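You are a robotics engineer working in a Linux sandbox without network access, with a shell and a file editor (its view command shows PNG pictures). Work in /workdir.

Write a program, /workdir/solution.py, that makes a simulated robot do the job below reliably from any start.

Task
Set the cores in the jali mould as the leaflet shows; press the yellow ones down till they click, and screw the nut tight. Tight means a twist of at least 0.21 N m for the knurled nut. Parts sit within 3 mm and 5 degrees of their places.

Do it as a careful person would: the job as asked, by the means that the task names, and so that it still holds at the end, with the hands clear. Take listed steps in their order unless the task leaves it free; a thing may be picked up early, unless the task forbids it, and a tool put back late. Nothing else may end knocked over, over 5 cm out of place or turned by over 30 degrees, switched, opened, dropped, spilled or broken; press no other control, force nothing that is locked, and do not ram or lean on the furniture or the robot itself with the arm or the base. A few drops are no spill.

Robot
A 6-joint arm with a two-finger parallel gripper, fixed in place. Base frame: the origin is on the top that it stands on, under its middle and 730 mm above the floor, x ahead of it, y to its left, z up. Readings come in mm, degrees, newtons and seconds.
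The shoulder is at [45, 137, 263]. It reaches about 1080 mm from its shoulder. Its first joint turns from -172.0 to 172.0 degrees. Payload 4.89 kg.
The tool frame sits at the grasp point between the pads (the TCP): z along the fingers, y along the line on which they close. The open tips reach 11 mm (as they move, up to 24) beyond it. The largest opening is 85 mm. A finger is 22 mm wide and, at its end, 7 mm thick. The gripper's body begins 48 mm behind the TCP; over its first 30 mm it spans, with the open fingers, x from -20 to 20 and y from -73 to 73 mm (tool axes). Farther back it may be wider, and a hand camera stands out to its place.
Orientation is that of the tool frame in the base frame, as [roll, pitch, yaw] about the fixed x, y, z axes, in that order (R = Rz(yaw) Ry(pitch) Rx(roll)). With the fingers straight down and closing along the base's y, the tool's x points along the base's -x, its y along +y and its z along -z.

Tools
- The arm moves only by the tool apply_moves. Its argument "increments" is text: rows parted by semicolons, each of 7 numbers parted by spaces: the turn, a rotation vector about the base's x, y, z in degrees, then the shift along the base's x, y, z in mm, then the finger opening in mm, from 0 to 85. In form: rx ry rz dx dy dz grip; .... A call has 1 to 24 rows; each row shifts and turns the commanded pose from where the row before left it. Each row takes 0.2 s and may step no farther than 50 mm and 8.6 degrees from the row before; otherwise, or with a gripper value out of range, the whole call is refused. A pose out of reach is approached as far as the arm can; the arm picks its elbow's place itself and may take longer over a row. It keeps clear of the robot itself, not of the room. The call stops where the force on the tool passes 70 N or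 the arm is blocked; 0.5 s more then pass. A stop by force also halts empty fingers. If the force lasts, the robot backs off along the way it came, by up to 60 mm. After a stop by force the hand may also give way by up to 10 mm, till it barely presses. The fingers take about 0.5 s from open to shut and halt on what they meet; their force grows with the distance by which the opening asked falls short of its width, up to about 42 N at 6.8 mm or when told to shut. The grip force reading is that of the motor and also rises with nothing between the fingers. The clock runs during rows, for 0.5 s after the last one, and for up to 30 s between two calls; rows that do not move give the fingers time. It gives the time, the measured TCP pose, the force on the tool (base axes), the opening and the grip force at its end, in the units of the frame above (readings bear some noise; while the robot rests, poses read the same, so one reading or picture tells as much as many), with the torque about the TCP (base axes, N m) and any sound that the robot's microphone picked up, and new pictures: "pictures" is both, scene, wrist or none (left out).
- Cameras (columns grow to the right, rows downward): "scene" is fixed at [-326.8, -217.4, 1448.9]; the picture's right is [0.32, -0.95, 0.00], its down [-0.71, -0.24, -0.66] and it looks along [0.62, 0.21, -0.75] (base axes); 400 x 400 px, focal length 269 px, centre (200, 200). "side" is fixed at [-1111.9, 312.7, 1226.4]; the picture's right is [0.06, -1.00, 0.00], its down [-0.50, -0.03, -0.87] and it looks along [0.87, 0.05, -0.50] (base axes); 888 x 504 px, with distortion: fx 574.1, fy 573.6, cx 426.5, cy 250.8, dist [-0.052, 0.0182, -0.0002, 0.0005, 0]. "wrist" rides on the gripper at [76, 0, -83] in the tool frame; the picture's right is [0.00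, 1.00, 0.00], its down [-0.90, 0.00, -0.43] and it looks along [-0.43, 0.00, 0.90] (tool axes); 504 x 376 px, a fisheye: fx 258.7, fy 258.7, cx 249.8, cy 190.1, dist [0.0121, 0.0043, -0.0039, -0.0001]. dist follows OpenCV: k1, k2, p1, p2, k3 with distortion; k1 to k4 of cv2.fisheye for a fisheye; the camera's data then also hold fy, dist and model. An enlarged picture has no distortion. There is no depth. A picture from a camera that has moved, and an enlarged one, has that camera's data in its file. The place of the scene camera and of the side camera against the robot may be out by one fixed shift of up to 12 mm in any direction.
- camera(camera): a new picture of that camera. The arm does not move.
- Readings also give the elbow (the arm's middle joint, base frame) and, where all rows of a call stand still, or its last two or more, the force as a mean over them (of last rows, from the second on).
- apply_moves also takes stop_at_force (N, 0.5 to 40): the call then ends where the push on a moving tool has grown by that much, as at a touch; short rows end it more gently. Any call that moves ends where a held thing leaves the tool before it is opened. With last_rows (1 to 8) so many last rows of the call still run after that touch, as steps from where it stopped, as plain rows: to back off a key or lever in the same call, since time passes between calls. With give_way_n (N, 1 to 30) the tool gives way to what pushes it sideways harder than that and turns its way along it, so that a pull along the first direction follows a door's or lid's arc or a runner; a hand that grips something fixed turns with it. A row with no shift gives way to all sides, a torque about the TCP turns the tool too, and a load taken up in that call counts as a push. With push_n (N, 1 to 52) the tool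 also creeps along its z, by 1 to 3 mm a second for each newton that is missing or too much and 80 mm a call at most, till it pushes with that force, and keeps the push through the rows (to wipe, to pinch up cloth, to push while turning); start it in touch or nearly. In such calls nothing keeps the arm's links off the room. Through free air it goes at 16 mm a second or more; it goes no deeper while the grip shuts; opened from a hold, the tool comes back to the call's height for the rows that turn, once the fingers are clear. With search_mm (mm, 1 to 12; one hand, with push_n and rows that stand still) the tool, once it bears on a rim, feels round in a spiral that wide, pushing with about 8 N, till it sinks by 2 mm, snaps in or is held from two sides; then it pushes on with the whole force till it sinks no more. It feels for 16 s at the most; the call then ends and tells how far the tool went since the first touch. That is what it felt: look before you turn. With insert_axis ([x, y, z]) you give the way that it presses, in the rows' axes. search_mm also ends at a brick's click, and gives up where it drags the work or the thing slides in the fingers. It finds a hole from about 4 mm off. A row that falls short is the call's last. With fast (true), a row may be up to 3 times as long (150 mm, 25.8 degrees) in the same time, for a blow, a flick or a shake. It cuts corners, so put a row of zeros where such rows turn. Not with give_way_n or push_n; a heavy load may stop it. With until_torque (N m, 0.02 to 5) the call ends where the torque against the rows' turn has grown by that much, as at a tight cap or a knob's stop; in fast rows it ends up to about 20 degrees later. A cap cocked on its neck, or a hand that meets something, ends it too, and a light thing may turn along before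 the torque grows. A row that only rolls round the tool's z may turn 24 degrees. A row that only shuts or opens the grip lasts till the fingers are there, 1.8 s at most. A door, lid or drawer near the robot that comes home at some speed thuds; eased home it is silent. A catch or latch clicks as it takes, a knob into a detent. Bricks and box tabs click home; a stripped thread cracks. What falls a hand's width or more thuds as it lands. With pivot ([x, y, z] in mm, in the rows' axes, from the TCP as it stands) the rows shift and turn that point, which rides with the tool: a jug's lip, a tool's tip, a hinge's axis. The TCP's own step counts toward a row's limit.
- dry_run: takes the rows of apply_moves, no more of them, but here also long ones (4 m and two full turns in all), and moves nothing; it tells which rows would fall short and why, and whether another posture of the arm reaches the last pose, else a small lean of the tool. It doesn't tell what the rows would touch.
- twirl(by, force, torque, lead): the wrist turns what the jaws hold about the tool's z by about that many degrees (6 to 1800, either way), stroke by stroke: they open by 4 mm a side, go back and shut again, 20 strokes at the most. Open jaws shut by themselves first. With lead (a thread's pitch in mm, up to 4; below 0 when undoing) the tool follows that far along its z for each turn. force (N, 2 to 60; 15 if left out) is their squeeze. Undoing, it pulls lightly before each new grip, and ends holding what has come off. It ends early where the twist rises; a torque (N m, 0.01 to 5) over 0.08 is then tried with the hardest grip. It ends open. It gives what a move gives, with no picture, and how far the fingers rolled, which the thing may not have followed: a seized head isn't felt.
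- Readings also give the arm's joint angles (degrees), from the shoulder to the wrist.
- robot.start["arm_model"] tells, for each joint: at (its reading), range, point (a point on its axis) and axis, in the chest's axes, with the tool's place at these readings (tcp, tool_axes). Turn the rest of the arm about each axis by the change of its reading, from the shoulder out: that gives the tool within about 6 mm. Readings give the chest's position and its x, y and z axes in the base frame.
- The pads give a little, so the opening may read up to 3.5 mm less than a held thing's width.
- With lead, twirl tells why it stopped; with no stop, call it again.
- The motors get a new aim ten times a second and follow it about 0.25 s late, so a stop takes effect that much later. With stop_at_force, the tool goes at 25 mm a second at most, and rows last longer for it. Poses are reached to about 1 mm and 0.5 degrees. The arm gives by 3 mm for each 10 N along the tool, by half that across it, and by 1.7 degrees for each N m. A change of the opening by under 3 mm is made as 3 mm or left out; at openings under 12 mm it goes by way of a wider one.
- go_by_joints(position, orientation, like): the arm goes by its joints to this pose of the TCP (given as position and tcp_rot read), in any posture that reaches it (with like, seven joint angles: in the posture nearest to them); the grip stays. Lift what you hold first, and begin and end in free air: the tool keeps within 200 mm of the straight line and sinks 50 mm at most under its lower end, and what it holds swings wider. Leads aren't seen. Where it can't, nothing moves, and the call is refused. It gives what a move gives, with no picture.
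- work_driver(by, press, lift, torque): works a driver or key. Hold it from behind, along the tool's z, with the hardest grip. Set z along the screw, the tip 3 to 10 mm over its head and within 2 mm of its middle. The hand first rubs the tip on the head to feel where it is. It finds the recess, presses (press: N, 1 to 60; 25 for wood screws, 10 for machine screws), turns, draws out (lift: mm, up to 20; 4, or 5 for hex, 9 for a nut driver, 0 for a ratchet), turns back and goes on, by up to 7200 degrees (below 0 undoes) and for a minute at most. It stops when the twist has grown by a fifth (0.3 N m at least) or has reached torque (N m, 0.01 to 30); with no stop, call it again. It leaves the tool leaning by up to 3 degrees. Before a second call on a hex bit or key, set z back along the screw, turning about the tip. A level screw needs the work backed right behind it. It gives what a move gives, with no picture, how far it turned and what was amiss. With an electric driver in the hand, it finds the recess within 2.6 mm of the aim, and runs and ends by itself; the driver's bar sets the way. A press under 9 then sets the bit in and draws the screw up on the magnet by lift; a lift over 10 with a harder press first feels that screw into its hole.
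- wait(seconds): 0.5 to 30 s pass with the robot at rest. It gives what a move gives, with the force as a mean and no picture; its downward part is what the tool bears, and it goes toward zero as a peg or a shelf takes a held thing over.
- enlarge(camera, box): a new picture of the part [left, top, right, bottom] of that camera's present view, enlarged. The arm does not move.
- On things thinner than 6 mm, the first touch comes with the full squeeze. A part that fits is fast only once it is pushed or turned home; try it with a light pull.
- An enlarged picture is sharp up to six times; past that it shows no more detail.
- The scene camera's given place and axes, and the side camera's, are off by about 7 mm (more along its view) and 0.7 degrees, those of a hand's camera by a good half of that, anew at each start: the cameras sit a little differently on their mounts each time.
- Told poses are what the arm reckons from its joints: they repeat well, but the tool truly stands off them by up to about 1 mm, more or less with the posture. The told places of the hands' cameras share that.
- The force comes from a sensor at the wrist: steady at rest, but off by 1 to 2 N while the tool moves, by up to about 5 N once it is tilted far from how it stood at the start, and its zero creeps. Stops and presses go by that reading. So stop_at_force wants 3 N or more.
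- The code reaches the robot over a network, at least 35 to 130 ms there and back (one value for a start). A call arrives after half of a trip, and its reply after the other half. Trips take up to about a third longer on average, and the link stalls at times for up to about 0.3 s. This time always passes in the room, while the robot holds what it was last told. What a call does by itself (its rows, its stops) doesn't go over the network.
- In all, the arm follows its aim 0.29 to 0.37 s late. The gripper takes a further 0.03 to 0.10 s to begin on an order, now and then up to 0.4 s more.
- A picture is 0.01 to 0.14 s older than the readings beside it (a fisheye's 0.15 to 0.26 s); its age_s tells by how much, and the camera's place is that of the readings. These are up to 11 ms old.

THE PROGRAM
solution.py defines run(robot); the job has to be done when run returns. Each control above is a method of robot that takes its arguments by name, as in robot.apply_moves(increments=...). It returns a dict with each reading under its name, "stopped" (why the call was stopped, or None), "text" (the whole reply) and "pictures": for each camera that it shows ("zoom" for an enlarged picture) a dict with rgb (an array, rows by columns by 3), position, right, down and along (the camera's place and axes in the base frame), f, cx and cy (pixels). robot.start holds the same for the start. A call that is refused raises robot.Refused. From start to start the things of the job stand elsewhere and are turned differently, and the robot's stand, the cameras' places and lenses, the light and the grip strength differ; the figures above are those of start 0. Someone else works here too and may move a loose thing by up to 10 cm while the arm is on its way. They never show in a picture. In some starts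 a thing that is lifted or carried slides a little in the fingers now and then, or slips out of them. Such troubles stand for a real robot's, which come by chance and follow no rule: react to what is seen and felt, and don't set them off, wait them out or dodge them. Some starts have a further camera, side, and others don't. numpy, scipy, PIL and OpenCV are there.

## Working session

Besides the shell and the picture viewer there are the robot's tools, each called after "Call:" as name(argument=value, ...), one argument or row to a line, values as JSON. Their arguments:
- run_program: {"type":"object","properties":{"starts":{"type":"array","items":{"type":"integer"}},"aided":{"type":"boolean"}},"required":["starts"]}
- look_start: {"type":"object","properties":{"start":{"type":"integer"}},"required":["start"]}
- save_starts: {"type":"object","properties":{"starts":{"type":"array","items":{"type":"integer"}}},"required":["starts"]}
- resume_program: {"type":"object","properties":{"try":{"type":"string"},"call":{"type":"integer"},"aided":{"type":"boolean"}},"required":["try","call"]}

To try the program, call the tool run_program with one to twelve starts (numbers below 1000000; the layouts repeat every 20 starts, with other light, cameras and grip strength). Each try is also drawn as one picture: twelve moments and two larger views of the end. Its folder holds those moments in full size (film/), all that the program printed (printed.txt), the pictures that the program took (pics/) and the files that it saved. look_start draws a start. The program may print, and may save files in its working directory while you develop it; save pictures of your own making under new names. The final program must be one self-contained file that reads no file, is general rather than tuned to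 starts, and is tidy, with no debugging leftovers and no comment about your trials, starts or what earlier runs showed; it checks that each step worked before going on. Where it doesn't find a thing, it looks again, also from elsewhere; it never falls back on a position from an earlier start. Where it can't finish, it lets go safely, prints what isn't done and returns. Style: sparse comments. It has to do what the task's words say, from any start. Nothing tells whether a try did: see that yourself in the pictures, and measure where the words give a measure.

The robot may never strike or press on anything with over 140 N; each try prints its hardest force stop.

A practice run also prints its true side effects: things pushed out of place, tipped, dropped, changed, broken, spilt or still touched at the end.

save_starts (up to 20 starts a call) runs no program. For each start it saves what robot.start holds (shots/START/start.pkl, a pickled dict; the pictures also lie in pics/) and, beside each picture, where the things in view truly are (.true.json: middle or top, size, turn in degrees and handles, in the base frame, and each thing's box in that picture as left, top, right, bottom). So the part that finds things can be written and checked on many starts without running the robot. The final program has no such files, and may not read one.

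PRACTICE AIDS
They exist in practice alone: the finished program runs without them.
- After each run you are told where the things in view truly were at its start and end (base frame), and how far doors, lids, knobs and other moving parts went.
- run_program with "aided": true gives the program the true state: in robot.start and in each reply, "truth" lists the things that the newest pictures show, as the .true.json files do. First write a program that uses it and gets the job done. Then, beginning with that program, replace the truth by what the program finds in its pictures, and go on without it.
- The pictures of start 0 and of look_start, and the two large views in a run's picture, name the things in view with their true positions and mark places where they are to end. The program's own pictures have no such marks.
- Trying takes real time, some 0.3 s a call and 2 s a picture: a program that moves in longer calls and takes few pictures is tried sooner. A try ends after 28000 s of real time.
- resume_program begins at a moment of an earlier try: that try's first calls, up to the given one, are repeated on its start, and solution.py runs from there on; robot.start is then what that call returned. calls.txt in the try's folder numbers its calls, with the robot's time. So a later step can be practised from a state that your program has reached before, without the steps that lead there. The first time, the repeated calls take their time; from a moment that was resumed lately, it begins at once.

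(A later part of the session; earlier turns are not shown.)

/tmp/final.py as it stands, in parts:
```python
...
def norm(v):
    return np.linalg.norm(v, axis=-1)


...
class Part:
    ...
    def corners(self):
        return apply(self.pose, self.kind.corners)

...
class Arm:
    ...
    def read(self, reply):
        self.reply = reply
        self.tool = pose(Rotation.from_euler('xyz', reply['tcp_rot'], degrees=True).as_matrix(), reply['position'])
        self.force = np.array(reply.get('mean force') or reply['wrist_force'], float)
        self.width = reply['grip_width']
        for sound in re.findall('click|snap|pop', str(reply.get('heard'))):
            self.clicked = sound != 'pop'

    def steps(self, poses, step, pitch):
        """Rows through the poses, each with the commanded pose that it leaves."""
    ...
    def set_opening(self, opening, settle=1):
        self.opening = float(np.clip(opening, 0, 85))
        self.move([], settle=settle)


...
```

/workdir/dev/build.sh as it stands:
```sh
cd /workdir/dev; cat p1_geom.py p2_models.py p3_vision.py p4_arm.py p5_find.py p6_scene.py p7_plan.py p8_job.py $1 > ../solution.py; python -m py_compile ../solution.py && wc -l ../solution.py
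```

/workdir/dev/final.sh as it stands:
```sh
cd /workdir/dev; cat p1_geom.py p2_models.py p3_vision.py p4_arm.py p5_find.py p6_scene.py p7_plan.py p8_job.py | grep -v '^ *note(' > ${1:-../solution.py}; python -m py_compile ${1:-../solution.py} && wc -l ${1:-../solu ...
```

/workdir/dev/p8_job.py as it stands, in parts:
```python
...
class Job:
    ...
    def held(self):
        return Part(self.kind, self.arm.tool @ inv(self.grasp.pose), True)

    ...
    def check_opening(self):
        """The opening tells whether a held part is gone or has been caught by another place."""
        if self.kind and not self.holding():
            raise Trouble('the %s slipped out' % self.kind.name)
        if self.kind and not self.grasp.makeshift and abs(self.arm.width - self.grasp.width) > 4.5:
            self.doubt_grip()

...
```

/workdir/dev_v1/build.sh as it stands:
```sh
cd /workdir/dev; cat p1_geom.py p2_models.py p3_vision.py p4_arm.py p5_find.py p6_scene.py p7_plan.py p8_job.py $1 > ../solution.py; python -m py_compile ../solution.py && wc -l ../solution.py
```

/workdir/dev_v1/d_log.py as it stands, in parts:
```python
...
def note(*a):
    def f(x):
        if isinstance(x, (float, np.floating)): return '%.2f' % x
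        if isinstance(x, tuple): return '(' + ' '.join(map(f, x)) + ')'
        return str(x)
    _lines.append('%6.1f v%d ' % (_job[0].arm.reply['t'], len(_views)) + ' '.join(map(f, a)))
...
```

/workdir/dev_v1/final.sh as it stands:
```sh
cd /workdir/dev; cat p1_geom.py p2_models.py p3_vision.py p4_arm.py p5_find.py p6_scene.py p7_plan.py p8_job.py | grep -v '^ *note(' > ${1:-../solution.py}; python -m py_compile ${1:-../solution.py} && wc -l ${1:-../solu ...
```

```bash
cd /workdir/runs; python - <<'E'
import glob,re,numpy as np
vec=lambda s: np.array(s.split(),float)
for f in sorted(glob.glob('0[0-9][0-9]_start*/notes.txt')):
    L=open(f).read().split('\n')
    last_grip=None
    for i,l in enumerate(L):
        if ' gripped ' in l: last_grip=float(l.split()[0]); gw=l.split()[4]
        if ' examined ' in l: ex=re.findall(r'\[([^\]]*)\]',l)[0]
        if 'slipped out' in l and 'TROUBLE' in l and not any('INJ' in x for x in L[max(0,i-3):i+1]) and int(f[:3])>=18:
            kind=re.search(r'the (\w+)',l).group(1); p=vec(re.findall(r'\[([^\]]*)\]',l)[-1]); t=float(l.split()[0])
            nxt=[x for x in L[i+1:i+40] if ' examined '+kind in x]
            q=vec(re.findall(r'\[([^\]]*)\]',nxt[0])[0]) if nxt else None
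            print(f[:11],kind,'dt %.1f'%(t-last_grip),'w',gw,'from',vec(ex)[:2].round(),'at',p.round(),'found',None if q is None else q[:2].round(),'d',None if q is None else round(np.linalg.norm(q[:2]-p[:2])))
E
```

```text
018_start25 knurled dt 3.9 w 29 from [ 213. -575.] at [ 348. -504.  105.] found [ 278. -547.] d 82
018_start25 petal dt 1.9 w 14 from [ 714. -261.] at [ 713. -260.  137.] found [ 719. -251.] d 11
018_start25 fan dt 1.7 w 14 from [ 265. -386.] at [ 266. -386.  137.] found [ 233. -311.] d 81
018_start25 fan dt 4.2 w 14 from [ 200. -460.] at [ 352. -396.  138.] found [ 282. -386.] d 70
018_start29 centre dt 1.5 w 48 from [498.   0.] at [498.   0. 103.] found [500.  -2.] d 3
018_start29 knurled dt 3.5 w 29 from [450. 134.] at [450. 134.  56.] found [448. 135.] d 2
021_start34 yellow dt 2.0 w 14 from [ 802. -239.] at [ 815. -277.  100.] found [ 821. -233.] d 45
021_start34 petal dt 1.5 w 14 from [626.  67.] at [627.  67. 131.] found [626.  67.] d 1
021_start35 petal dt 1.6 w 14 from [ 937. -176.] at [ 937. -176.  137.] found [ 939. -177.] d 3
022_start35 petal dt 3.1 w 14 from [ 564. -403.] at [ 565. -403.   91.] found [ 564. -403.] d 1
022_start36 yellow dt 20.1 w 14 from [ 779. -101.] at [ 601. -238.   86.] found [ 599. -237.] d 2
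022_start36 yellow dt 7.3 w 24 from [ 780. -100.] at [ 771. -112.  138.] found [ 764. -150.] d 39
022_start39 yellow dt 7.1 w 24 from [ 843. -225.] at [ 820. -161.   70.] found [ 761. -109.] d 79
022_start39 petal dt 1.7 w 14 from [554. -29.] at [554. -28. 136.] found [ 965. -139.] d 425
022_start39 petal dt 1.5 w 42 from [ 965. -139.] at [ 966. -138.  110.] found None d None
023_start35 yellow dt 6.2 w 14 from [ 748. -212.] at [ 707. -208.  164.] found [ 720. -193.] d 20
023_start35 fan dt 1.7 w 14 from [ 438. -129.] at [ 438. -128.  137.] found [ 427. -127.] d 11
023_start35 fan dt 7.0 w 14 from [ 101. -339.] at [ 183. -342.  112.] found [ 178. -341.] d 4
023_start39 centre dt 4.0 w 48 from [ 260. -380.] at [ 448. -326.  118.] found [ 408. -335.] d 42
023_start39 petal dt 1.8 w 14 from [ 769. -468.] at [ 769. -468.  137.] found [ 782. -466.] d 13
023_start39 petal dt 4.7 w 42 from [ 965. -139.] at [ 728. -377.  130.] found [ 807. -340.] d 87
023_start39 fan dt 3.7 w 14 from [421.  -7.] at [ 522. -126.  150.] found [501. -66.] d 63
023_start41 knurled dt 8.2 w 29 from [ 203. -275.] at [ 262. -302.   68.] found [ 260. -300.] d 3
023_start41 yellow dt 4.0 w 14 from [ 779. -279.] at [ 654. -361.  142.] found [ 732. -316.] d 90
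023_start41 yellow dt 1.6 w 14 from [ 732. -316.] at [ 732. -316.  130.] found [ 732. -316.] d 0
024_start47 yellow dt 1.6 w 24 from [ 947. -239.] at [ 941. -247.  100.] found [ 986. -209.] d 59
024_start47 petal dt 8.5 w 14 from [ 945. -359.] at [ 797. -241.   95.] found [ 800. -239.] d 4
024_start51 petal dt 3.6 w 14 from [ 485. -587.] at [ 402. -501.  147.] found [ 455. -561.] d 80
024_start53 fan dt 2.1 w 14 from [ 494. -519.] at [ 493. -519.  136.] found [ 320. -356.] d 238
024_start53 fan dt 1.6 w 14 from [ 360. -400.] at [ 360. -400.  136.] found [ 349. -400.] d 11
024_start54 petal dt 5.3 w 14 from [928. -54.] at [ 696. -281.  146.] found [ 786. -236.] d 100
024_start54 petal dt 1.7 w 14 from [ 786. -236.] at [ 786. -236.  136.] found [ 785. -238.] d 2
024_start54 petal dt 2.2 w 14 from [ 950. -462.] at [ 944. -458.  139.] found None d None
025_start54 yellow dt 4.6 w 24 from [ 957. -245.] at [ 796. -228.   97.] found [ 719. -244.] d 79
025_start54 petal dt 4.4 w 14 from [627.  67.] at [ 554. -101.  141.] found [928. -53.] d 377
025_start54 petal dt 5.3 w 14 from [928. -53.] at [ 652. -295.  143.] found [ 733. -264.] d 87
035_start65 petal dt 1.4 w 14 from [ 754. -383.] at [ 754. -383.  132.] found [ 753. -383.] d 1
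035_start66 centre dt 3.8 w 48 from [ 259. -181.] at [ 239. -333.  110.] found [ 255. -255.] d 79
035_start66 yellow dt 4.0 w 14 from [ 671. -135.] at [670. -95. 212.] found [ 814. -119.] d 146
035_start66 petal dt 1.5 w 14 from [ 728. -430.] at [ 728. -429.  136.] found [ 726. -428.] d 2
035_start66 fan dt 1.7 w 14 from [ 123. -495.] at [ 123. -494.  136.] found [  91. -496.] d 32
035_start71 fan dt 3.6 w 14 from [ 337. -134.] at [ 364. -203.  138.] found [ 367. -203.] d 3
035_start71 fan dt 1.9 w 14 from [  31. -264.] at [  36. -273.  137.] found [  85. -250.] d 54
035_start72 fan dt 4.4 w 14 from [419. -60.] at [537.  26. 149.] found [367.  -1.] d 172
037_start82 yellow dt 8.0 w 24 from [ 759. -298.] at [ 540. -137.  146.] found [ 496. -163.] d 51
037_start82 yellow dt 1.5 w 14 from [ 760. -299.] at [ 774. -338.  100.] found [ 762. -290.] d 49
042_start82 yellow dt 1.6 w 14 from [602. -69.] at [642. -63. 100.] found [586. -84.] d 60
042_start82 yellow dt 6.0 w 14 from [ 762. -299.] at [ 684. -164.  149.] found [534.  18.] d 236
042_start82 yellow dt 3.9 w 24 from [ 760. -300.] at [ 750. -279.  146.] found [ 728. -332.] d 57
042_start82 petal dt 3.6 w 14 from [ 780. -396.] at [ 724. -407.  140.] found [ 763. -401.] d 40
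```

```bash
cd /workdir/runs; python - <<'E'
import glob,re,collections,numpy as np
D=collections.defaultdict(list)
for f in sorted(glob.glob('0[0-9][0-9]_start*/notes.txt')):
    if int(f[:3])<21: continue
    for l in open(f):
        w=l.split()
        if ' examined ' in l: kind=w[3]; mk=w[-1]
        if ' gripped ' in l: D[kind,w[4],mk].append(float(w[3])-float(w[4]))
for k,v in sorted(D.items()): print(k,len(v),np.round(np.percentile(v,[0,5,50,95,100]),1))
E
```

```text
('centre', '26', '16') 2 [-0.4 -0.4 -0.3 -0.3 -0.3]
('centre', '26', 'False') 9 [-2.1 -2.1 -1.2 -0.5 -0.3]
('centre', '48', '16') 15 [-1.5 -1.3 -0.5  0.   0.1]
('centre', '48', 'False') 68 [-1.6 -1.6 -0.4  0.1  0.1]
('fan', '14', '16') 23 [-0.4 -0.4 -0.1  0.   0. ]
('fan', '14', 'False') 230 [-0.5 -0.5  0.   0.1  0.1]
('fan', '28', 'True') 1 [-0.5 -0.5 -0.5 -0.5 -0.5]
('fan', '40', 'False') 23 [0.  0.5 5.6 6.  6. ]
('knurled', '29', '16') 14 [-1.4 -1.4 -0.3  1.   1.1]
('knurled', '29', 'False') 77 [-29.   -1.4  -0.1   1.1   1.1]
('knurled', '30', 'True') 1 [-0.6 -0.6 -0.6 -0.6 -0.6]
('petal', '14', '16') 34 [-0.5 -0.5 -0.1  0.   0. ]
('petal', '14', 'False') 255 [-0.6 -0.5  0.   0.1  0.1]
('petal', '42', 'False') 3 [0. 0. 0. 0. 0.]
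('petal', '54', 'True') 1 [-0.4 -0.4 -0.4 -0.4 -0.4]
('petal', '56', 'True') 1 [-3.5 -3.5 -3.5 -3.5 -3.5]
('yellow', '14', '16') 36 [-0.5 -0.4 -0.1  0.   0. ]
('yellow', '14', 'False') 266 [-0.6 -0.5  0.   0.1  0.1]
('yellow', '24', '16') 28 [-0.4 -0.4 -0.1  0.1  0.1]
('yellow', '24', 'False') 189 [-24.   -0.5  -0.1   0.1   0.2]
('yellow', '24', 'True') 1 [-0.5 -0.5 -0.5 -0.5 -0.5]
('yellow', '58', '16') 1 [0. 0. 0. 0. 0.]
('yellow', '58', 'False') 16 [-0.1 -0.   0.   0.1  0.1]
```

```bash
cd /workdir/dev; cat > d_any.py <<'E'


# ---- practice only: let parts fall at random moments
import inspect as _inspect
_go, _sa = Job.go, {'n': 0}
def _g(self, path, step, **options):
    arm = self.arm
    if 'rng' not in _sa:
        _sa['rng'] = np.random.default_rng(int(abs(np.asarray(self.robot.start['pictures']['wrist']['rgb']).sum())))
    rng, names = _sa['rng'], [f.function for f in _inspect.stack(0)[1:6]]
    p = 0.22 if 'is_down' in names and 'creep' in names else 0.08 if 'touch_down' in names else 0.015
    if self.kind and len(path) and _sa['n'] < 7 and 'press' not in names and rng.random() < p:
        rows = arm.steps(list(path), step, 8)
        k = int(rng.integers(len(rows)))
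        if k and _go(self, [T for _, T in rows[:k]], step * 1.05, **{**options, 'settle': 0}):
            return True
        _sa['n'] += 1
        arm.set_opening(self.grasp.width + 6, 2); arm.set_opening(0, 2)
        note('INJECTED', self.kind.name, names[:3], self.held.corners[:, 2].min(), arm.width)
        self.check_opening()
        path = [T for _, T in rows[k:]]; step *= 1.05
    return _go(self, path, step, **options)
Job.go = _g
E
sh build.sh "d_log.py d_any.py"
cat > chk.py <<'E'
import sys,glob
for f in sorted(glob.glob('/workdir/runs/%s_start*/notes.txt'%sys.argv[1])):
    print('==',f.split('/')[-2])
    prev=None;n=0
    for l in open(f):
        if 'TROUBLE' in l or 'INJ' in l or 'Traceback' in l or 'remeasured' in l:
            s=' '.join(l.split()).replace("TROUBLE Trouble","T").replace("INJECTED","INJ")
            key=s.split(' ',2)[2][:30]
            n=n+1 if key==prev else 0; prev=key
            if n<2: print(s[:130])
E
```

```text
2202 ../solution.py
```

Call:
run_program(
  starts=[41,42,43,44,45,46,47,48],
  aided=true,
)

```text
start 41: the program ran to its end; ended at 1089 s after 629 calls; force stops 0; side effects: none; picture: runs/043_start41/film.png
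truly, at the start (base frame, mm): petal core middle [589.0, -133.0, 29.0], turned 54.0 degrees; petal core middle [765.0, -70.0, 29.0], turned -53.0 degrees; petal core middle [769.0, -393.0, 29.0], turned 175.0 degrees; petal core middle [934.0, -243.0, 29.0], turned 21.0 degrees; fan core middle [351.0, -157.0, 29.0], turned 100.0 degrees; fan core middle [324.0, -508.0, 29.0], turned 76.0 degrees; fan core middle [240.0, -437.0, 29.0], turned 25.0 degrees; fan core middle [437.0, -522.0, 29.0], turned 17.0 degrees; centre core middle [337.0, -401.0, 26.0], turned -71.0 degrees; small round core middle [904.0, -358.0, 12.0], turned 142.0 degrees; small round core middle [794.0, -301.0, 12.0], turned 76.0 degrees; small round core middle [777.0, -218.0, 12.0], turned -115.0 degrees; small round core middle [774.0, -503.0, 12.0], turned -15.0 degrees; knurled nut middle [203.0, -276.0, 8.0], turned 110.0 degrees; jali mould middle [550.0, -340.0, 37.0], turned 180.0 degrees
truly, at the end (base frame, mm): petal core middle [614.0, -276.0, 33.0], turned 45.0 degrees; petal core middle [486.0, -403.0, 33.0], turned -135.0 degrees; petal core middle [613.0, -404.0, 33.0], turned 135.0 degrees; petal core middle [487.0, -276.0, 33.0], turned -45.0 degrees; fan core middle [550.0, -247.0, 33.0], turned 180.0 degrees; fan core middle [643.0, -339.0, 33.0], turned 90.0 degrees; fan core middle [457.0, -340.0, 33.0], turned -90.0 degrees; fan core middle [550.0, -433.0, 33.0], turned 0.0 degrees; centre core middle [550.0, -340.0, 30.0], turned -41.0 degrees; small round core middle [550.0, -392.0, 33.0], turned 74.0 degrees; small round core middle [550.0, -286.0, 33.0], turned -134.0 degrees; small round core middle [603.0, -339.0, 33.0], turned 59.0 degrees; small round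 core middle [497.0, -339.0, 33.0], turned 23.0 degrees; knurled nut middle [550.0, -339.0, 64.0], turned 139.0 degrees; jali mould middle [550.0, -339.0, 37.0], turned -180.0 degrees; leaflet middle [554.0, -671.0, 133.0], turned -179.0 degrees
seated 14 t 1088.9 cpu 60 troubles 3

start 42: the program ran to its end; ended at 1152 s after 666 calls; force stops 0; side effects: none; picture: runs/043_start42/film.png
truly, at the start (base frame, mm): petal core middle [710.0, -61.0, 29.0], turned 89.0 degrees; petal core middle [940.0, -228.0, 29.0], turned 110.0 degrees; petal core middle [818.0, -200.0, 29.0], turned -142.0 degrees; petal core middle [780.0, -396.0, 29.0], turned -164.0 degrees; fan core middle [168.0, -396.0, 29.0], turned 58.0 degrees; fan core middle [444.0, -517.0, 29.0], turned 168.0 degrees; fan core middle [391.0, -92.0, 29.0], turned 100.0 degrees; fan core middle [323.0, -261.0, 29.0], turned 75.0 degrees; centre core middle [352.0, -443.0, 26.0], turned -18.0 degrees; small round core middle [872.0, -429.0, 12.0], turned -68.0 degrees; small round core middle [752.0, -491.0, 12.0], turned 5.0 degrees; small round core middle [608.0, -68.0, 12.0], turned 10.0 degrees; knurled nut middle [325.0, -347.0, 8.0], turned 112.0 degrees
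truly, at the end (base frame, mm): petal core middle [486.0, -404.0, 33.0], turned -135.0 degrees; petal core middle [486.0, -277.0, 33.0], turned 134.0 degrees; petal core middle [613.0, -277.0, 33.0], turned -135.0 degrees; petal core middle [614.0, -404.0, 33.0], turned 135.0 degrees; fan core middle [550.0, -433.0, 33.0], turned 0.0 degrees; fan core middle [457.0, -340.0, 33.0], turned -90.0 degrees; fan core middle [643.0, -340.0, 33.0], turned 91.0 degrees; fan core middle [550.0, -246.0, 33.0], turned 179.0 degrees; centre core middle [550.0, -340.0, 30.0], turned 12.0 degrees; small round core middle [603.0, -340.0, 33.0], turned -42.0 degrees; small round core middle [550.0, -287.0, 33.0], turned -36.0 degrees; small round core middle [497.0, -340.0, 33.0], turned 30.0 degrees; small round core middle [550.0, -393.0, 33.0], turned -59.0 degrees; knurled nut middle [550.0, -340.0, 64.0], turned 106.0 degrees; jali mould middle [550.0, -340.0, 37.0], turned -180.0 degrees; leaflet middle [580.0, -663.0, 133.0], turned 180.0 degrees
seated 14 t 1151.6 cpu 67 troubles 3

start 43: the program ran to its end; ended at 1108 s after 679 calls; force stops 0; side effects: none; picture: runs/043_start43/film.png
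truly, at the start (base frame, mm): petal core middle [579.0, -121.0, 29.0], turned 74.0 degrees; petal core middle [941.0, -330.0, 29.0], turned 107.0 degrees; petal core middle [866.0, -487.0, 29.0], turned 92.0 degrees; petal core middle [737.0, -487.0, 29.0], turned 92.0 degrees; fan core middle [260.0, -239.0, 29.0], turned -176.0 degrees; fan core middle [270.0, -323.0, 29.0], turned 27.0 degrees; fan core middle [301.0, -422.0, 29.0], turned 55.0 degrees; fan core middle [331.0, -527.0, 29.0], turned 163.0 degrees; small round core middle [847.0, -130.0, 12.0], turned 173.0 degrees; small round core middle [715.0, -330.0, 12.0], turned 139.0 degrees; small round core middle [768.0, -153.0, 12.0], turned -144.0 degrees; small round core middle [802.0, -334.0, 12.0], turned -20.0 degrees; knurled nut middle [312.0, -130.0, 8.0], turned -23.0 degrees
truly, at the end (base frame, mm): petal core middle [564.0, -277.0, 33.0], turned 45.0 degrees; petal core middle [437.0, -276.0, 33.0], turned 136.0 degrees; petal core middle [437.0, -404.0, 33.0], turned 45.0 degrees; petal core middle [564.0, -404.0, 33.0], turned 136.0 degrees; fan core middle [500.0, -433.0, 33.0], turned 1.0 degrees; fan core middle [407.0, -340.0, 33.0], turned -91.0 degrees; fan core middle [593.0, -340.0, 33.0], turned 90.0 degrees; fan core middle [500.0, -247.0, 33.0], turned 180.0 degrees; centre core middle [500.0, -340.0, 30.0], turned -89.0 degrees; small round core middle [500.0, -393.0, 33.0], turned -164.0 degrees; small round core middle [553.0, -340.0, 33.0], turned -59.0 degrees; small round core middle [500.0, -287.0, 33.0], turned 91.0 degrees; small round core middle [447.0, -340.0, 33.0], turned -70.0 degrees; knurled nut middle [500.0, -340.0, 64.0], turned -64.0 degrees; jali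 mould middle [500.0, -340.0, 37.0], turned -180.0 degrees; leaflet middle [515.0, -670.0, 133.0], turned -179.0 degrees
seated 14 t 1107.5 cpu 62 troubles 2

start 44: the program ran to its end; ended at 1350 s after 836 calls; force stops 0; side effects: none; picture: runs/043_start44/film.png
truly, at the start (base frame, mm): petal core middle [750.0, -296.0, 29.0], turned -2.0 degrees; petal core middle [551.0, -78.0, 29.0], turned 28.0 degrees; petal core middle [875.0, -435.0, 29.0], turned -40.0 degrees; petal core middle [736.0, -405.0, 29.0], turned 178.0 degrees; fan core middle [99.0, -278.0, 29.0], turned 122.0 degrees; fan core middle [284.0, -123.0, 29.0], turned 115.0 degrees; fan core middle [148.0, -427.0, 29.0], turned 43.0 degrees; fan core middle [316.0, -469.0, 29.0], turned 13.0 degrees; centre core middle [243.0, -285.0, 26.0], turned -114.0 degrees; small round core middle [736.0, -166.0, 12.0], turned -139.0 degrees; small round core middle [876.0, -193.0, 12.0], turned 161.0 degrees; small round core middle [945.0, -262.0, 12.0], turned 44.0 degrees; small round core middle [953.0, -319.0, 12.0], turned -162.0 degrees; knurled nut middle [249.0, -381.0, 8.0], turned -176.0 degrees; jali mould middle [500.0, -290.0, 37.0], turned 180.0 degrees; leaflet middle [568.0, -612.0, 133.0], turned 180.0 degrees
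truly, at the end (base frame, mm): petal core middle [563.0, -226.0, 33.0], turned 45.0 degrees; petal core middle [436.0, -227.0, 33.0], turned -45.0 degrees; petal core middle [436.0, -354.0, 33.0], turned -135.0 degrees; petal core middle [563.0, -354.0, 33.0], turned 135.0 degrees; fan core middle [499.0, -383.0, 33.0], turned 0.0 degrees; fan core middle [499.0, -197.0, 33.0], turned 179.0 degrees; fan core middle [407.0, -290.0, 33.0], turned -90.0 degrees; fan core middle [592.0, -290.0, 33.0], turned 90.0 degrees; centre core middle [499.0, -290.0, 30.0], turned -70.0 degrees; small round core middle [553.0, -290.0, 33.0], turned 44.0 degrees; small round core middle [500.0, -237.0, 33.0], turned 91.0 degrees; small round core middle [447.0, -290.0, 33.0], turned -1.0 degrees; small round core middle [500.0, -343.0, 33.0], turned 108.0 degrees; knurled nut middle [500.0, -290.0, 64.0], turned -164.0 degrees; jali mould middle [500.0, -290.0, 37.0], turned -180.0 degrees; leaflet middle [568.0, -612.0, 133.0], turned 180.0 degrees
seated 14 t 1350.1 cpu 85 troubles 8

start 45: the program ran to its end; ended at 1204 s after 686 calls; force stops 0; side effects: none; picture: runs/043_start45/film.png
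truly, at the start (base frame, mm): petal core middle [364.0, -113.0, 29.0], turned -175.0 degrees; petal core middle [714.0, -261.0, 29.0], turned -128.0 degrees; petal core middle [754.0, -383.0, 29.0], turned 10.0 degrees; petal core middle [764.0, -491.0, 29.0], turned 56.0 degrees; fan core middle [267.0, -385.0, 29.0], turned -53.0 degrees; fan core middle [233.0, -313.0, 29.0], turned -179.0 degrees; fan core middle [134.0, -367.0, 29.0], turned -81.0 degrees; fan core middle [291.0, -479.0, 29.0], turned 48.0 degrees; centre core middle [279.0, -220.0, 26.0], turned -83.0 degrees; small round core middle [885.0, -449.0, 12.0], turned -165.0 degrees; small round core middle [757.0, -143.0, 12.0], turned 107.0 degrees; small round core middle [910.0, -219.0, 12.0], turned 141.0 degrees; small round core middle [941.0, -366.0, 12.0], turned 9.0 degrees; knurled nut middle [214.0, -575.0, 8.0], turned 103.0 degrees; jali mould middle [500.0, -340.0, 37.0], turned 180.0 degrees
truly, at the end (base frame, mm): petal core middle [436.0, -276.0, 33.0], turned 135.0 degrees; petal core middle [563.0, -276.0, 33.0], turned -135.0 degrees; petal core middle [563.0, -403.0, 33.0], turned -46.0 degrees; petal core middle [436.0, -403.0, 33.0], turned 45.0 degrees; fan core middle [407.0, -340.0, 33.0], turned -90.0 degrees; fan core middle [500.0, -247.0, 33.0], turned -180.0 degrees; fan core middle [593.0, -340.0, 33.0], turned 90.0 degrees; fan core middle [499.0, -433.0, 33.0], turned -1.0 degrees; centre core middle [500.0, -339.0, 30.0], turned -23.0 degrees; small round core middle [500.0, -286.0, 33.0], turned 90.0 degrees; small round core middle [500.0, -392.0, 33.0], turned 101.0 degrees; small round core middle [553.0, -339.0, 33.0], turned 45.0 degrees; small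 round core middle [447.0, -339.0, 33.0], turned -1.0 degrees; knurled nut middle [500.0, -339.0, 64.0], turned 109.0 degrees; jali mould middle [500.0, -339.0, 37.0], turned 180.0 degrees; leaflet middle [474.0, -666.0, 133.0], turned -178.0 degrees
seated 14 t 1203.9 cpu 64 troubles 3

start 46: the program ran to its end; ended at 999 s after 618 calls; force stops 0; side effects: none; picture: runs/043_start46/film.png
truly, at the start (base frame, mm): petal core middle [587.0, -111.0, 29.0], turned 19.0 degrees; petal core middle [727.0, -431.0, 29.0], turned 121.0 degrees; petal core middle [839.0, -262.0, 29.0], turned -98.0 degrees; petal core middle [919.0, -435.0, 29.0], turned 157.0 degrees; fan core middle [295.0, -432.0, 29.0], turned -93.0 degrees; fan core middle [125.0, -494.0, 29.0], turned -68.0 degrees; fan core middle [394.0, -126.0, 29.0], turned 154.0 degrees; fan core middle [287.0, -304.0, 29.0], turned 10.0 degrees; centre core middle [259.0, -181.0, 26.0], turned 106.0 degrees; small round core middle [705.0, -298.0, 12.0], turned 35.0 degrees; small round core middle [671.0, -130.0, 12.0], turned 88.0 degrees; small round core middle [586.0, -519.0, 12.0], turned 179.0 degrees; small round core middle [819.0, -119.0, 12.0], turned 8.0 degrees; knurled nut middle [298.0, -110.0, 8.0], turned 30.0 degrees; jali mould middle [500.0, -340.0, 37.0], turned 180.0 degrees
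truly, at the end (base frame, mm): petal core middle [564.0, -276.0, 33.0], turned 45.0 degrees; petal core middle [564.0, -403.0, 33.0], turned 135.0 degrees; petal core middle [437.0, -403.0, 33.0], turned -135.0 degrees; petal core middle [437.0, -276.0, 33.0], turned 135.0 degrees; fan core middle [500.0, -433.0, 33.0], turned -1.0 degrees; fan core middle [593.0, -340.0, 33.0], turned 89.0 degrees; fan core middle [500.0, -246.0, 33.0], turned 180.0 degrees; fan core middle [407.0, -340.0, 33.0], turned -90.0 degrees; centre core middle [500.0, -339.0, 30.0], turned 121.0 degrees; small round core middle [553.0, -340.0, 33.0], turned -178.0 degrees; small round core middle [500.0, -287.0, 33.0], turned -150.0 degrees; small round core middle [447.0, -340.0, 33.0], turned 34.0 degrees; small round core middle [500.0, -393.0, 33.0], turned -119.0 degrees; knurled nut middle [500.0, -340.0, 64.0], turned -8.0 degrees; jali mould middle [500.0, -340.0, 37.0], turned -180.0 degrees; leaflet middle [493.0, -661.0, 133.0], turned 177.0 degrees
seated 14 t 999.1 cpu 52 troubles 3

start 47: the program ran to its end; ended at 1199 s after 741 calls; force stops 0; side effects: none; picture: runs/043_start47/film.png
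truly, at the start (base frame, mm): petal core middle [845.0, -158.0, 29.0], turned -28.0 degrees; petal core middle [945.0, -360.0, 29.0], turned 69.0 degrees; petal core middle [926.0, -484.0, 29.0], turned -167.0 degrees; petal core middle [770.0, -489.0, 29.0], turned 78.0 degrees; fan core middle [429.0, -89.0, 29.0], turned 70.0 degrees; fan core middle [274.0, -497.0, 29.0], turned -69.0 degrees; fan core middle [335.0, -366.0, 29.0], turned 37.0 degrees; fan core middle [363.0, -240.0, 29.0], turned -84.0 degrees; centre core middle [245.0, -312.0, 26.0], turned -41.0 degrees; small round core middle [864.0, -330.0, 12.0], turned 101.0 degrees; small round core middle [944.0, -244.0, 12.0], turned -122.0 degrees; small round core middle [821.0, -241.0, 12.0], turned 180.0 degrees; small round core middle [696.0, -95.0, 12.0], turned -34.0 degrees; knurled nut middle [367.0, -510.0, 8.0], turned -130.0 degrees
truly, at the end (base frame, mm): petal core middle [614.0, -276.0, 33.0], turned -135.0 degrees; petal core middle [487.0, -403.0, 33.0], turned 45.0 degrees; petal core middle [487.0, -276.0, 33.0], turned 135.0 degrees; petal core middle [614.0, -403.0, 33.0], turned 135.0 degrees; fan core middle [550.0, -246.0, 33.0], turned -180.0 degrees; fan core middle [643.0, -339.0, 33.0], turned 90.0 degrees; fan core middle [550.0, -433.0, 33.0], turned 0.0 degrees; fan core middle [457.0, -340.0, 33.0], turned -90.0 degrees; centre core middle [550.0, -340.0, 30.0], turned 4.0 degrees; small round core middle [550.0, -393.0, 33.0], turned -132.0 degrees; small round core middle [550.0, -287.0, 33.0], turned -115.0 degrees; small round core middle [497.0, -340.0, 33.0], turned 66.0 degrees; small round core middle [603.0, -340.0, 33.0], turned 13.0 degrees;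 knurled nut middle [550.0, -340.0, 64.0], turned -132.0 degrees; jali mould middle [550.0, -340.0, 37.0], turned -180.0 degrees; leaflet middle [552.0, -668.0, 133.0], turned 178.0 degrees
seated 14 t 1199.1 cpu 63 troubles 7

start 48: the program ran to its end; ended at 1152 s after 661 calls; force stops 0; side effects: none; picture: runs/043_start48/film.png
truly, at the start (base frame, mm): petal core middle [766.0, -119.0, 29.0], turned -106.0 degrees; petal core middle [767.0, -365.0, 29.0], turned -169.0 degrees; petal core middle [959.0, -214.0, 29.0], turned -152.0 degrees; petal core middle [747.0, -526.0, 29.0], turned 91.0 degrees; fan core middle [322.0, -224.0, 29.0], turned 130.0 degrees; fan core middle [458.0, -98.0, 29.0], turned 45.0 degrees; fan core middle [305.0, -389.0, 29.0], turned 161.0 degrees; fan core middle [322.0, -463.0, 29.0], turned -27.0 degrees; centre core middle [142.0, -449.0, 26.0], turned -71.0 degrees; small round core middle [874.0, -489.0, 12.0], turned 154.0 degrees; small round core middle [899.0, -413.0, 12.0], turned 125.0 degrees; small round core middle [765.0, -282.0, 12.0], turned -157.0 degrees; small round core middle [856.0, -198.0, 12.0], turned 94.0 degrees; knurled nut middle [354.0, -140.0, 8.0], turned -132.0 degrees
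truly, at the end (base frame, mm): petal core middle [613.0, -276.0, 33.0], turned -135.0 degrees; petal core middle [614.0, -403.0, 33.0], turned 135.0 degrees; petal core middle [486.0, -276.0, 33.0], turned 135.0 degrees; petal core middle [486.0, -403.0, 33.0], turned 45.0 degrees; fan core middle [550.0, -246.0, 33.0], turned 180.0 degrees; fan core middle [642.0, -339.0, 33.0], turned 90.0 degrees; fan core middle [457.0, -340.0, 33.0], turned -90.0 degrees; fan core middle [550.0, -432.0, 33.0], turned 0.0 degrees; centre core middle [550.0, -340.0, 30.0], turned -17.0 degrees; small round core middle [550.0, -393.0, 33.0], turned -29.0 degrees; small round core middle [497.0, -340.0, 33.0], turned 34.0 degrees; small round core middle [550.0, -287.0, 33.0], turned 90.0 degrees; small round core middle [603.0, -340.0, 33.0], turned -163.0 degrees; knurled nut middle [550.0, -340.0, 64.0], turned -160.0 degrees; jali mould middle [550.0, -340.0, 37.0], turned -180.0 degrees; leaflet middle [463.0, -664.0, 133.0], turned -179.0 degrees
seated 14 t 1151.9 cpu 68 troubles 4
```

```bash
cd /workdir/dev; ls /workdir/runs | tail -12; python chk.py 043 | head -90
```

```text
040_start82
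041_start82
042_start63
042_start82
043_start41
043_start42
043_start43
043_start44
043_start45
043_start46
043_start47
043_start48
== 043_start41
508.9 v71 INJ yellow core ['creep', 'touch_down', 'stand'] 4.79 23.90
765.8 v126 T('the petal core slipped out') [764.5 -70.5 135.7] 0.00
892.4 v158 INJ fan core ['creep', 'is_down', 'insert'] 28.59 0.00
892.4 v158 T('the fan core slipped out') [ 549.8 -244.4 95.7] 0.00
954.0 v170 INJ fan core ['creep', 'is_down', 'insert'] 26.78 0.00
954.0 v170 T('the fan core slipped out') [ 550. -245.3 93.4] 0.00
== 043_start42
618.8 v94 INJ yellow core ['creep', 'touch_down', 'stand'] 40.35 0.00
618.8 v94 T('the yellow core slipped out') [ 764.5 -297. 70.9] 0.00
779.6 v128 INJ petal core ['glide', 'travel', 'deliver'] 83.64 0.00
779.6 v128 T('the petal core slipped out') [ 655.2 -207.7 150.6] 0.00
817.9 v136 INJ petal core ['creep', 'is_down', 'insert'] 9.77 13.90
1052.5 v189 INJ fan core ['creep', 'is_down', 'insert'] 26.59 0.00
1052.5 v189 T('the fan core slipped out') [ 550.5 -435.3 93.5] 0.00
== 043_start43
130.5 v32 INJ knurled nut ['glide', 'travel', 'deliver'] 84.05 0.00
130.5 v32 T('the knurled nut slipped out') [ 474.3 -272.6 112.1] 0.00
706.1 v116 INJ petal core ['creep', 'insert', 'seat'] 37.24 0.00
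706.1 v116 T('the petal core slipped out') [ 563.8 -276.8 104.2] 0.00
== 043_start44
108.6 v27 INJ knurled nut ['creep', 'is_down', 'insert'] 77.18 0.00
108.6 v27 T('the knurled nut slipped out') [ 500.9 -289.1 104.4] 0.00
155.6 v36 T('the knurled nut is stuck') [ 500.2 -289.3 91.5] 43.20
215.1 v47 INJ knurled nut ['creep', 'insert', 'seat'] 83.08 0.00
215.1 v47 T('the knurled nut slipped out') [ 500. -289.7 110.7] 0.00
746.1 v123 INJ yellow core ['creep', 'touch_down', 'stand'] 45.92 0.00
746.1 v123 T('the yellow core slipped out') [ 800.6 -205.9 76.8] 0.00
864.1 v149 INJ petal core ['glide', 'rise', 'lift'] 17.58 0.00
864.1 v149 T('the petal core slipped out') [ 749.4 -295.7 84.1] 0.00
886.7 v154 INJ petal core ['glide', 'rise', 'lift'] 35.03 0.00
886.7 v154 T('the petal core slipped out') [ 749.1 -295.8 101.5] 0.00
908.6 v159 INJ petal core ['glide', 'rise', 'lift'] 17.78 0.00
908.6 v159 T('the petal core slipped out') [ 750.8 -295.9 83.8] 0.00
968.1 v174 INJ petal core ['creep', 'insert', 'seat'] 37.27 0.00
968.1 v174 T('the petal core slipped out') [ 436.2 -225.3 104.2] 0.00
== 043_start45
370.7 v47 T('the yellow core slipped out') [ 685.7 -145.6 27.8] 0.00
446.1 v61 INJ yellow core ['creep', 'is_down', 'insert'] 8.18 13.50
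541.2 v79 T('the yellow core slipped out') [ 663.7 -255. 97.1] 0.00
664.9 v101 INJ yellow core ['creep', 'is_down', 'insert'] 3.53 14.10
800.2 v127 INJ petal core ['creep', 'is_down', 'insert'] 11.81 13.50
1060.8 v189 INJ fan core ['glide', 'travel', 'deliver'] 95.80 0.00
1060.8 v189 T('the fan core slipped out') [ 337.3 -407.3 162.4] 0.00
== 043_start46
355.3 v46 T('the yellow core has moved') [ 711.9 -293.7 27.4] 37.60
452.8 v66 INJ yellow core ['creep', 'touch_down', 'stand'] 59.74 0.00
452.8 v66 T('the yellow core slipped out') [ 689. -154.2 123.4] 0.00
911.2 v174 INJ fan core ['glide', 'rise', 'lift'] 51.79 0.00
911.2 v174 T('the fan core slipped out') [ 123.2 -494.3 118.6] 0.00
== 043_start47
350.1 v44 INJ yellow core ['creep', 'is_down', 'insert'] 30.85 0.00
350.1 v44 T('the yellow core slipped out') [ 604.8 -339.5 97.4] 0.00
443.3 v62 T('the yellow core slipped out') [ 700.5 -101.4 76.3] 0.00
516.1 v76 INJ yellow core ['creep', 'is_down', 'insert'] 27.75 0.00
516.1 v76 T('the yellow core slipped out') [ 550.8 -286.4 94.1] 0.00
610.5 v94 INJ yellow core ['creep', 'touch_down', 'stand'] 55.43 0.00
610.5 v94 T('the yellow core slipped out') [ 773.4 -297.8 89.7] 0.00
640.8 v101 INJ yellow core ['creep', 'insert', 'seat'] 51.16 0.00
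640.8 v101 T('the yellow core slipped out') [ 550.8 -392. 117.9] 0.00
701.6 v113 INJ yellow core ['creep', 'is_down', 'insert'] 11.17 13.90
896.9 v156 INJ petal core ['creep', 'touch_down', 'stand'] 16.25 0.00
896.9 v156 T('the petal core slipped out') [ 797. -240. 85.2] 0.00
961.8 v171 INJ petal core ['creep', 'touch_down', 'stand'] 3.41 13.60
1102.0 v208 T('the fan core slipped out') [ 470.2 -133.7 142.2] 0.00
== 043_start48
81.5 v19 INJ centre core ['creep', 'is_down', 'insert'] 53.21 7.60
81.5 v19 T('the centre core slipped out') [ 550.2 -339.2 86.8] 7.60
468.9 v64 INJ yellow core ['creep', 'touch_down', 'stand'] 2.76 23.90
541.2 v77 INJ yellow core ['creep', 'touch_down', 'stand'] 12.03 23.70
744.6 v121 INJ petal core ['creep', 'is_down', 'insert'] 32.74 0.00
744.6 v121 T('the petal core slipped out') [ 613. -274.4 99.4] 0.00
810.5 v133 INJ petal core ['creep', 'is_down', 'insert'] 30.86 0.00
810.5 v133 T('the petal core slipped out') [ 613.3 -275.2 97.1] 0.00
898.5 v150 INJ petal core ['glide', 'rise', 'lift'] 0.08 13.60
910.1 v152 INJ petal core ['creep', 'touch_down', 'stand'] 21.20 0.00
910.1 v152 T('the petal core slipped out') [ 797.1 -237.1 89.7] 0.00
```

```bash
cd /workdir/runs; for d in 042_* 043_*; do echo "$d snaps $(grep -c 'REPLY snap' $d/notes.txt) pops $(grep -c 'REPLY.*pop' $d/notes.txt) cracks $(grep -c 'crack' $d/notes.txt) $(grep ' tighten ' $d/notes.txt | tail -1 | cut -c1-90)"; done; cd /workdir/dev; sh final.sh; python lint.py ../solution.py; grep -c 'note(' ../solution.py; diff final_v2.py ../solution.py; awk 'length>125' ../solution.py | wc -l; cp ../solution.py final_v3.py
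```

```text
042_start63 snaps 4 pops 0 cracks 0  506.0 v70 tighten [0.21 0.28 0.16 0.19 0.29 0.52 0.43] 28.10
042_start82 snaps 4 pops 0 cracks 0  382.5 v49 tighten [0.33 0.45 0.37 0.33] 28.50
043_start41 snaps 4 pops 0 cracks 0  317.2 v37 tighten [0.17 0.32 0.35 0.46 0.61] 28.10
043_start42 snaps 4 pops 0 cracks 0  305.9 v35 tighten [0.22 0.38 0.46 0.62] 27.90
043_start43 snaps 4 pops 0 cracks 0  374.7 v50 tighten [-0.08 -0.08  0.12  0.25  0.31  0.38  0.36  0.39] 27.60
043_start44 snaps 4 pops 0 cracks 0  486.1 v72 tighten [0.34 0.44 0.42 0.4 ] 28.30
043_start45 snaps 4 pops 0 cracks 0  334.8 v41 tighten [0.33 0.37 0.4  0.36] 28.50
043_start46 snaps 4 pops 0 cracks 0  338.5 v43 tighten [0.26 0.38 0.46 0.37] 28.10
043_start47 snaps 4 pops 0 cracks 0  286.6 v31 tighten [0.19 0.37 0.51 0.47] 27.90
043_start48 snaps 4 pops 0 cracks 0  366.4 v45 tighten [0.21 0.4  0.38 0.49] 28.00
2118 ../solution.py
unused def run
0
1498c1498
< STIFFNESS = 2.65
---
> STIFFNESS, THINNEST = 2.65, 9.5
1519c1519,1535
<         return bool(self.kind) and self.arm.width > self.grasp.width / 2
---
>         return bool(self.kind) and self.arm.width > THINNEST
> 
>     def doubt_grip(self):
>         self.grasp = replace(self.grasp, width=round(self.arm.width), makeshift=True)
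>         raise Trouble('the %s has shifted in the fingers' % self.kind.name)
> 
>     def check_opening(self):
>         """The opening tells whether a held part is gone or has been caught by another place."""
>         if self.kind and not self.holding():
>             raise Trouble('the %s slipped out' % self.kind.name)
>         if self.kind and not self.grasp.makeshift and abs(self.arm.width - self.grasp.width) > 4.5:
>             self.doubt_grip()
> 
>     def sag(self):
>         """How much lower than thought a part in a makeshift grip may hang."""
>         lowest = apply(self.arm.tool, EZ * tip_reach(self.arm.width))[2] - 2 * self.kind.radius
>         return max(0, self.held.corners[:, 2].min() - lowest) if self.grasp.makeshift else 0
1524,1525c1540
<         if self.kind and not self.holding():
<             raise Trouble('the %s slipped out' % self.kind.name)
---
>         self.check_opening()
1547c1562,1564
<             return self.glide(route(goal, self.grasp.width, apply(inv(self.grasp.pose), self.kind.skin)), 45)
---
>             skin = apply(self.held.pose, self.kind.skin)
>             load = np.vstack([skin - EZ * drop for drop in {0, self.sag() / 2, self.sag()}])
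>             return self.glide(route(goal, self.grasp.width, apply(inv(arm.tool), load)), 45)
1818c1835
<             raise Trouble('the %s cannot be made out in the fingers' % self.kind.name)
---
>             self.doubt_grip()
1877a1895,1898
>         height = HOVER + 20 + self.sag()
>         climb = height - self.held.corners[:, 2].min()
>         if joint_room(joints_at(raised(self.arm.aim, climb))) > 0:
>             self.rise(climb)
1884c1905
<                 self.travel(raised(tool, HOVER + 20))
---
>                 self.travel(raised(tool, height))
1933a1955
>                 self.check_opening()
0
```

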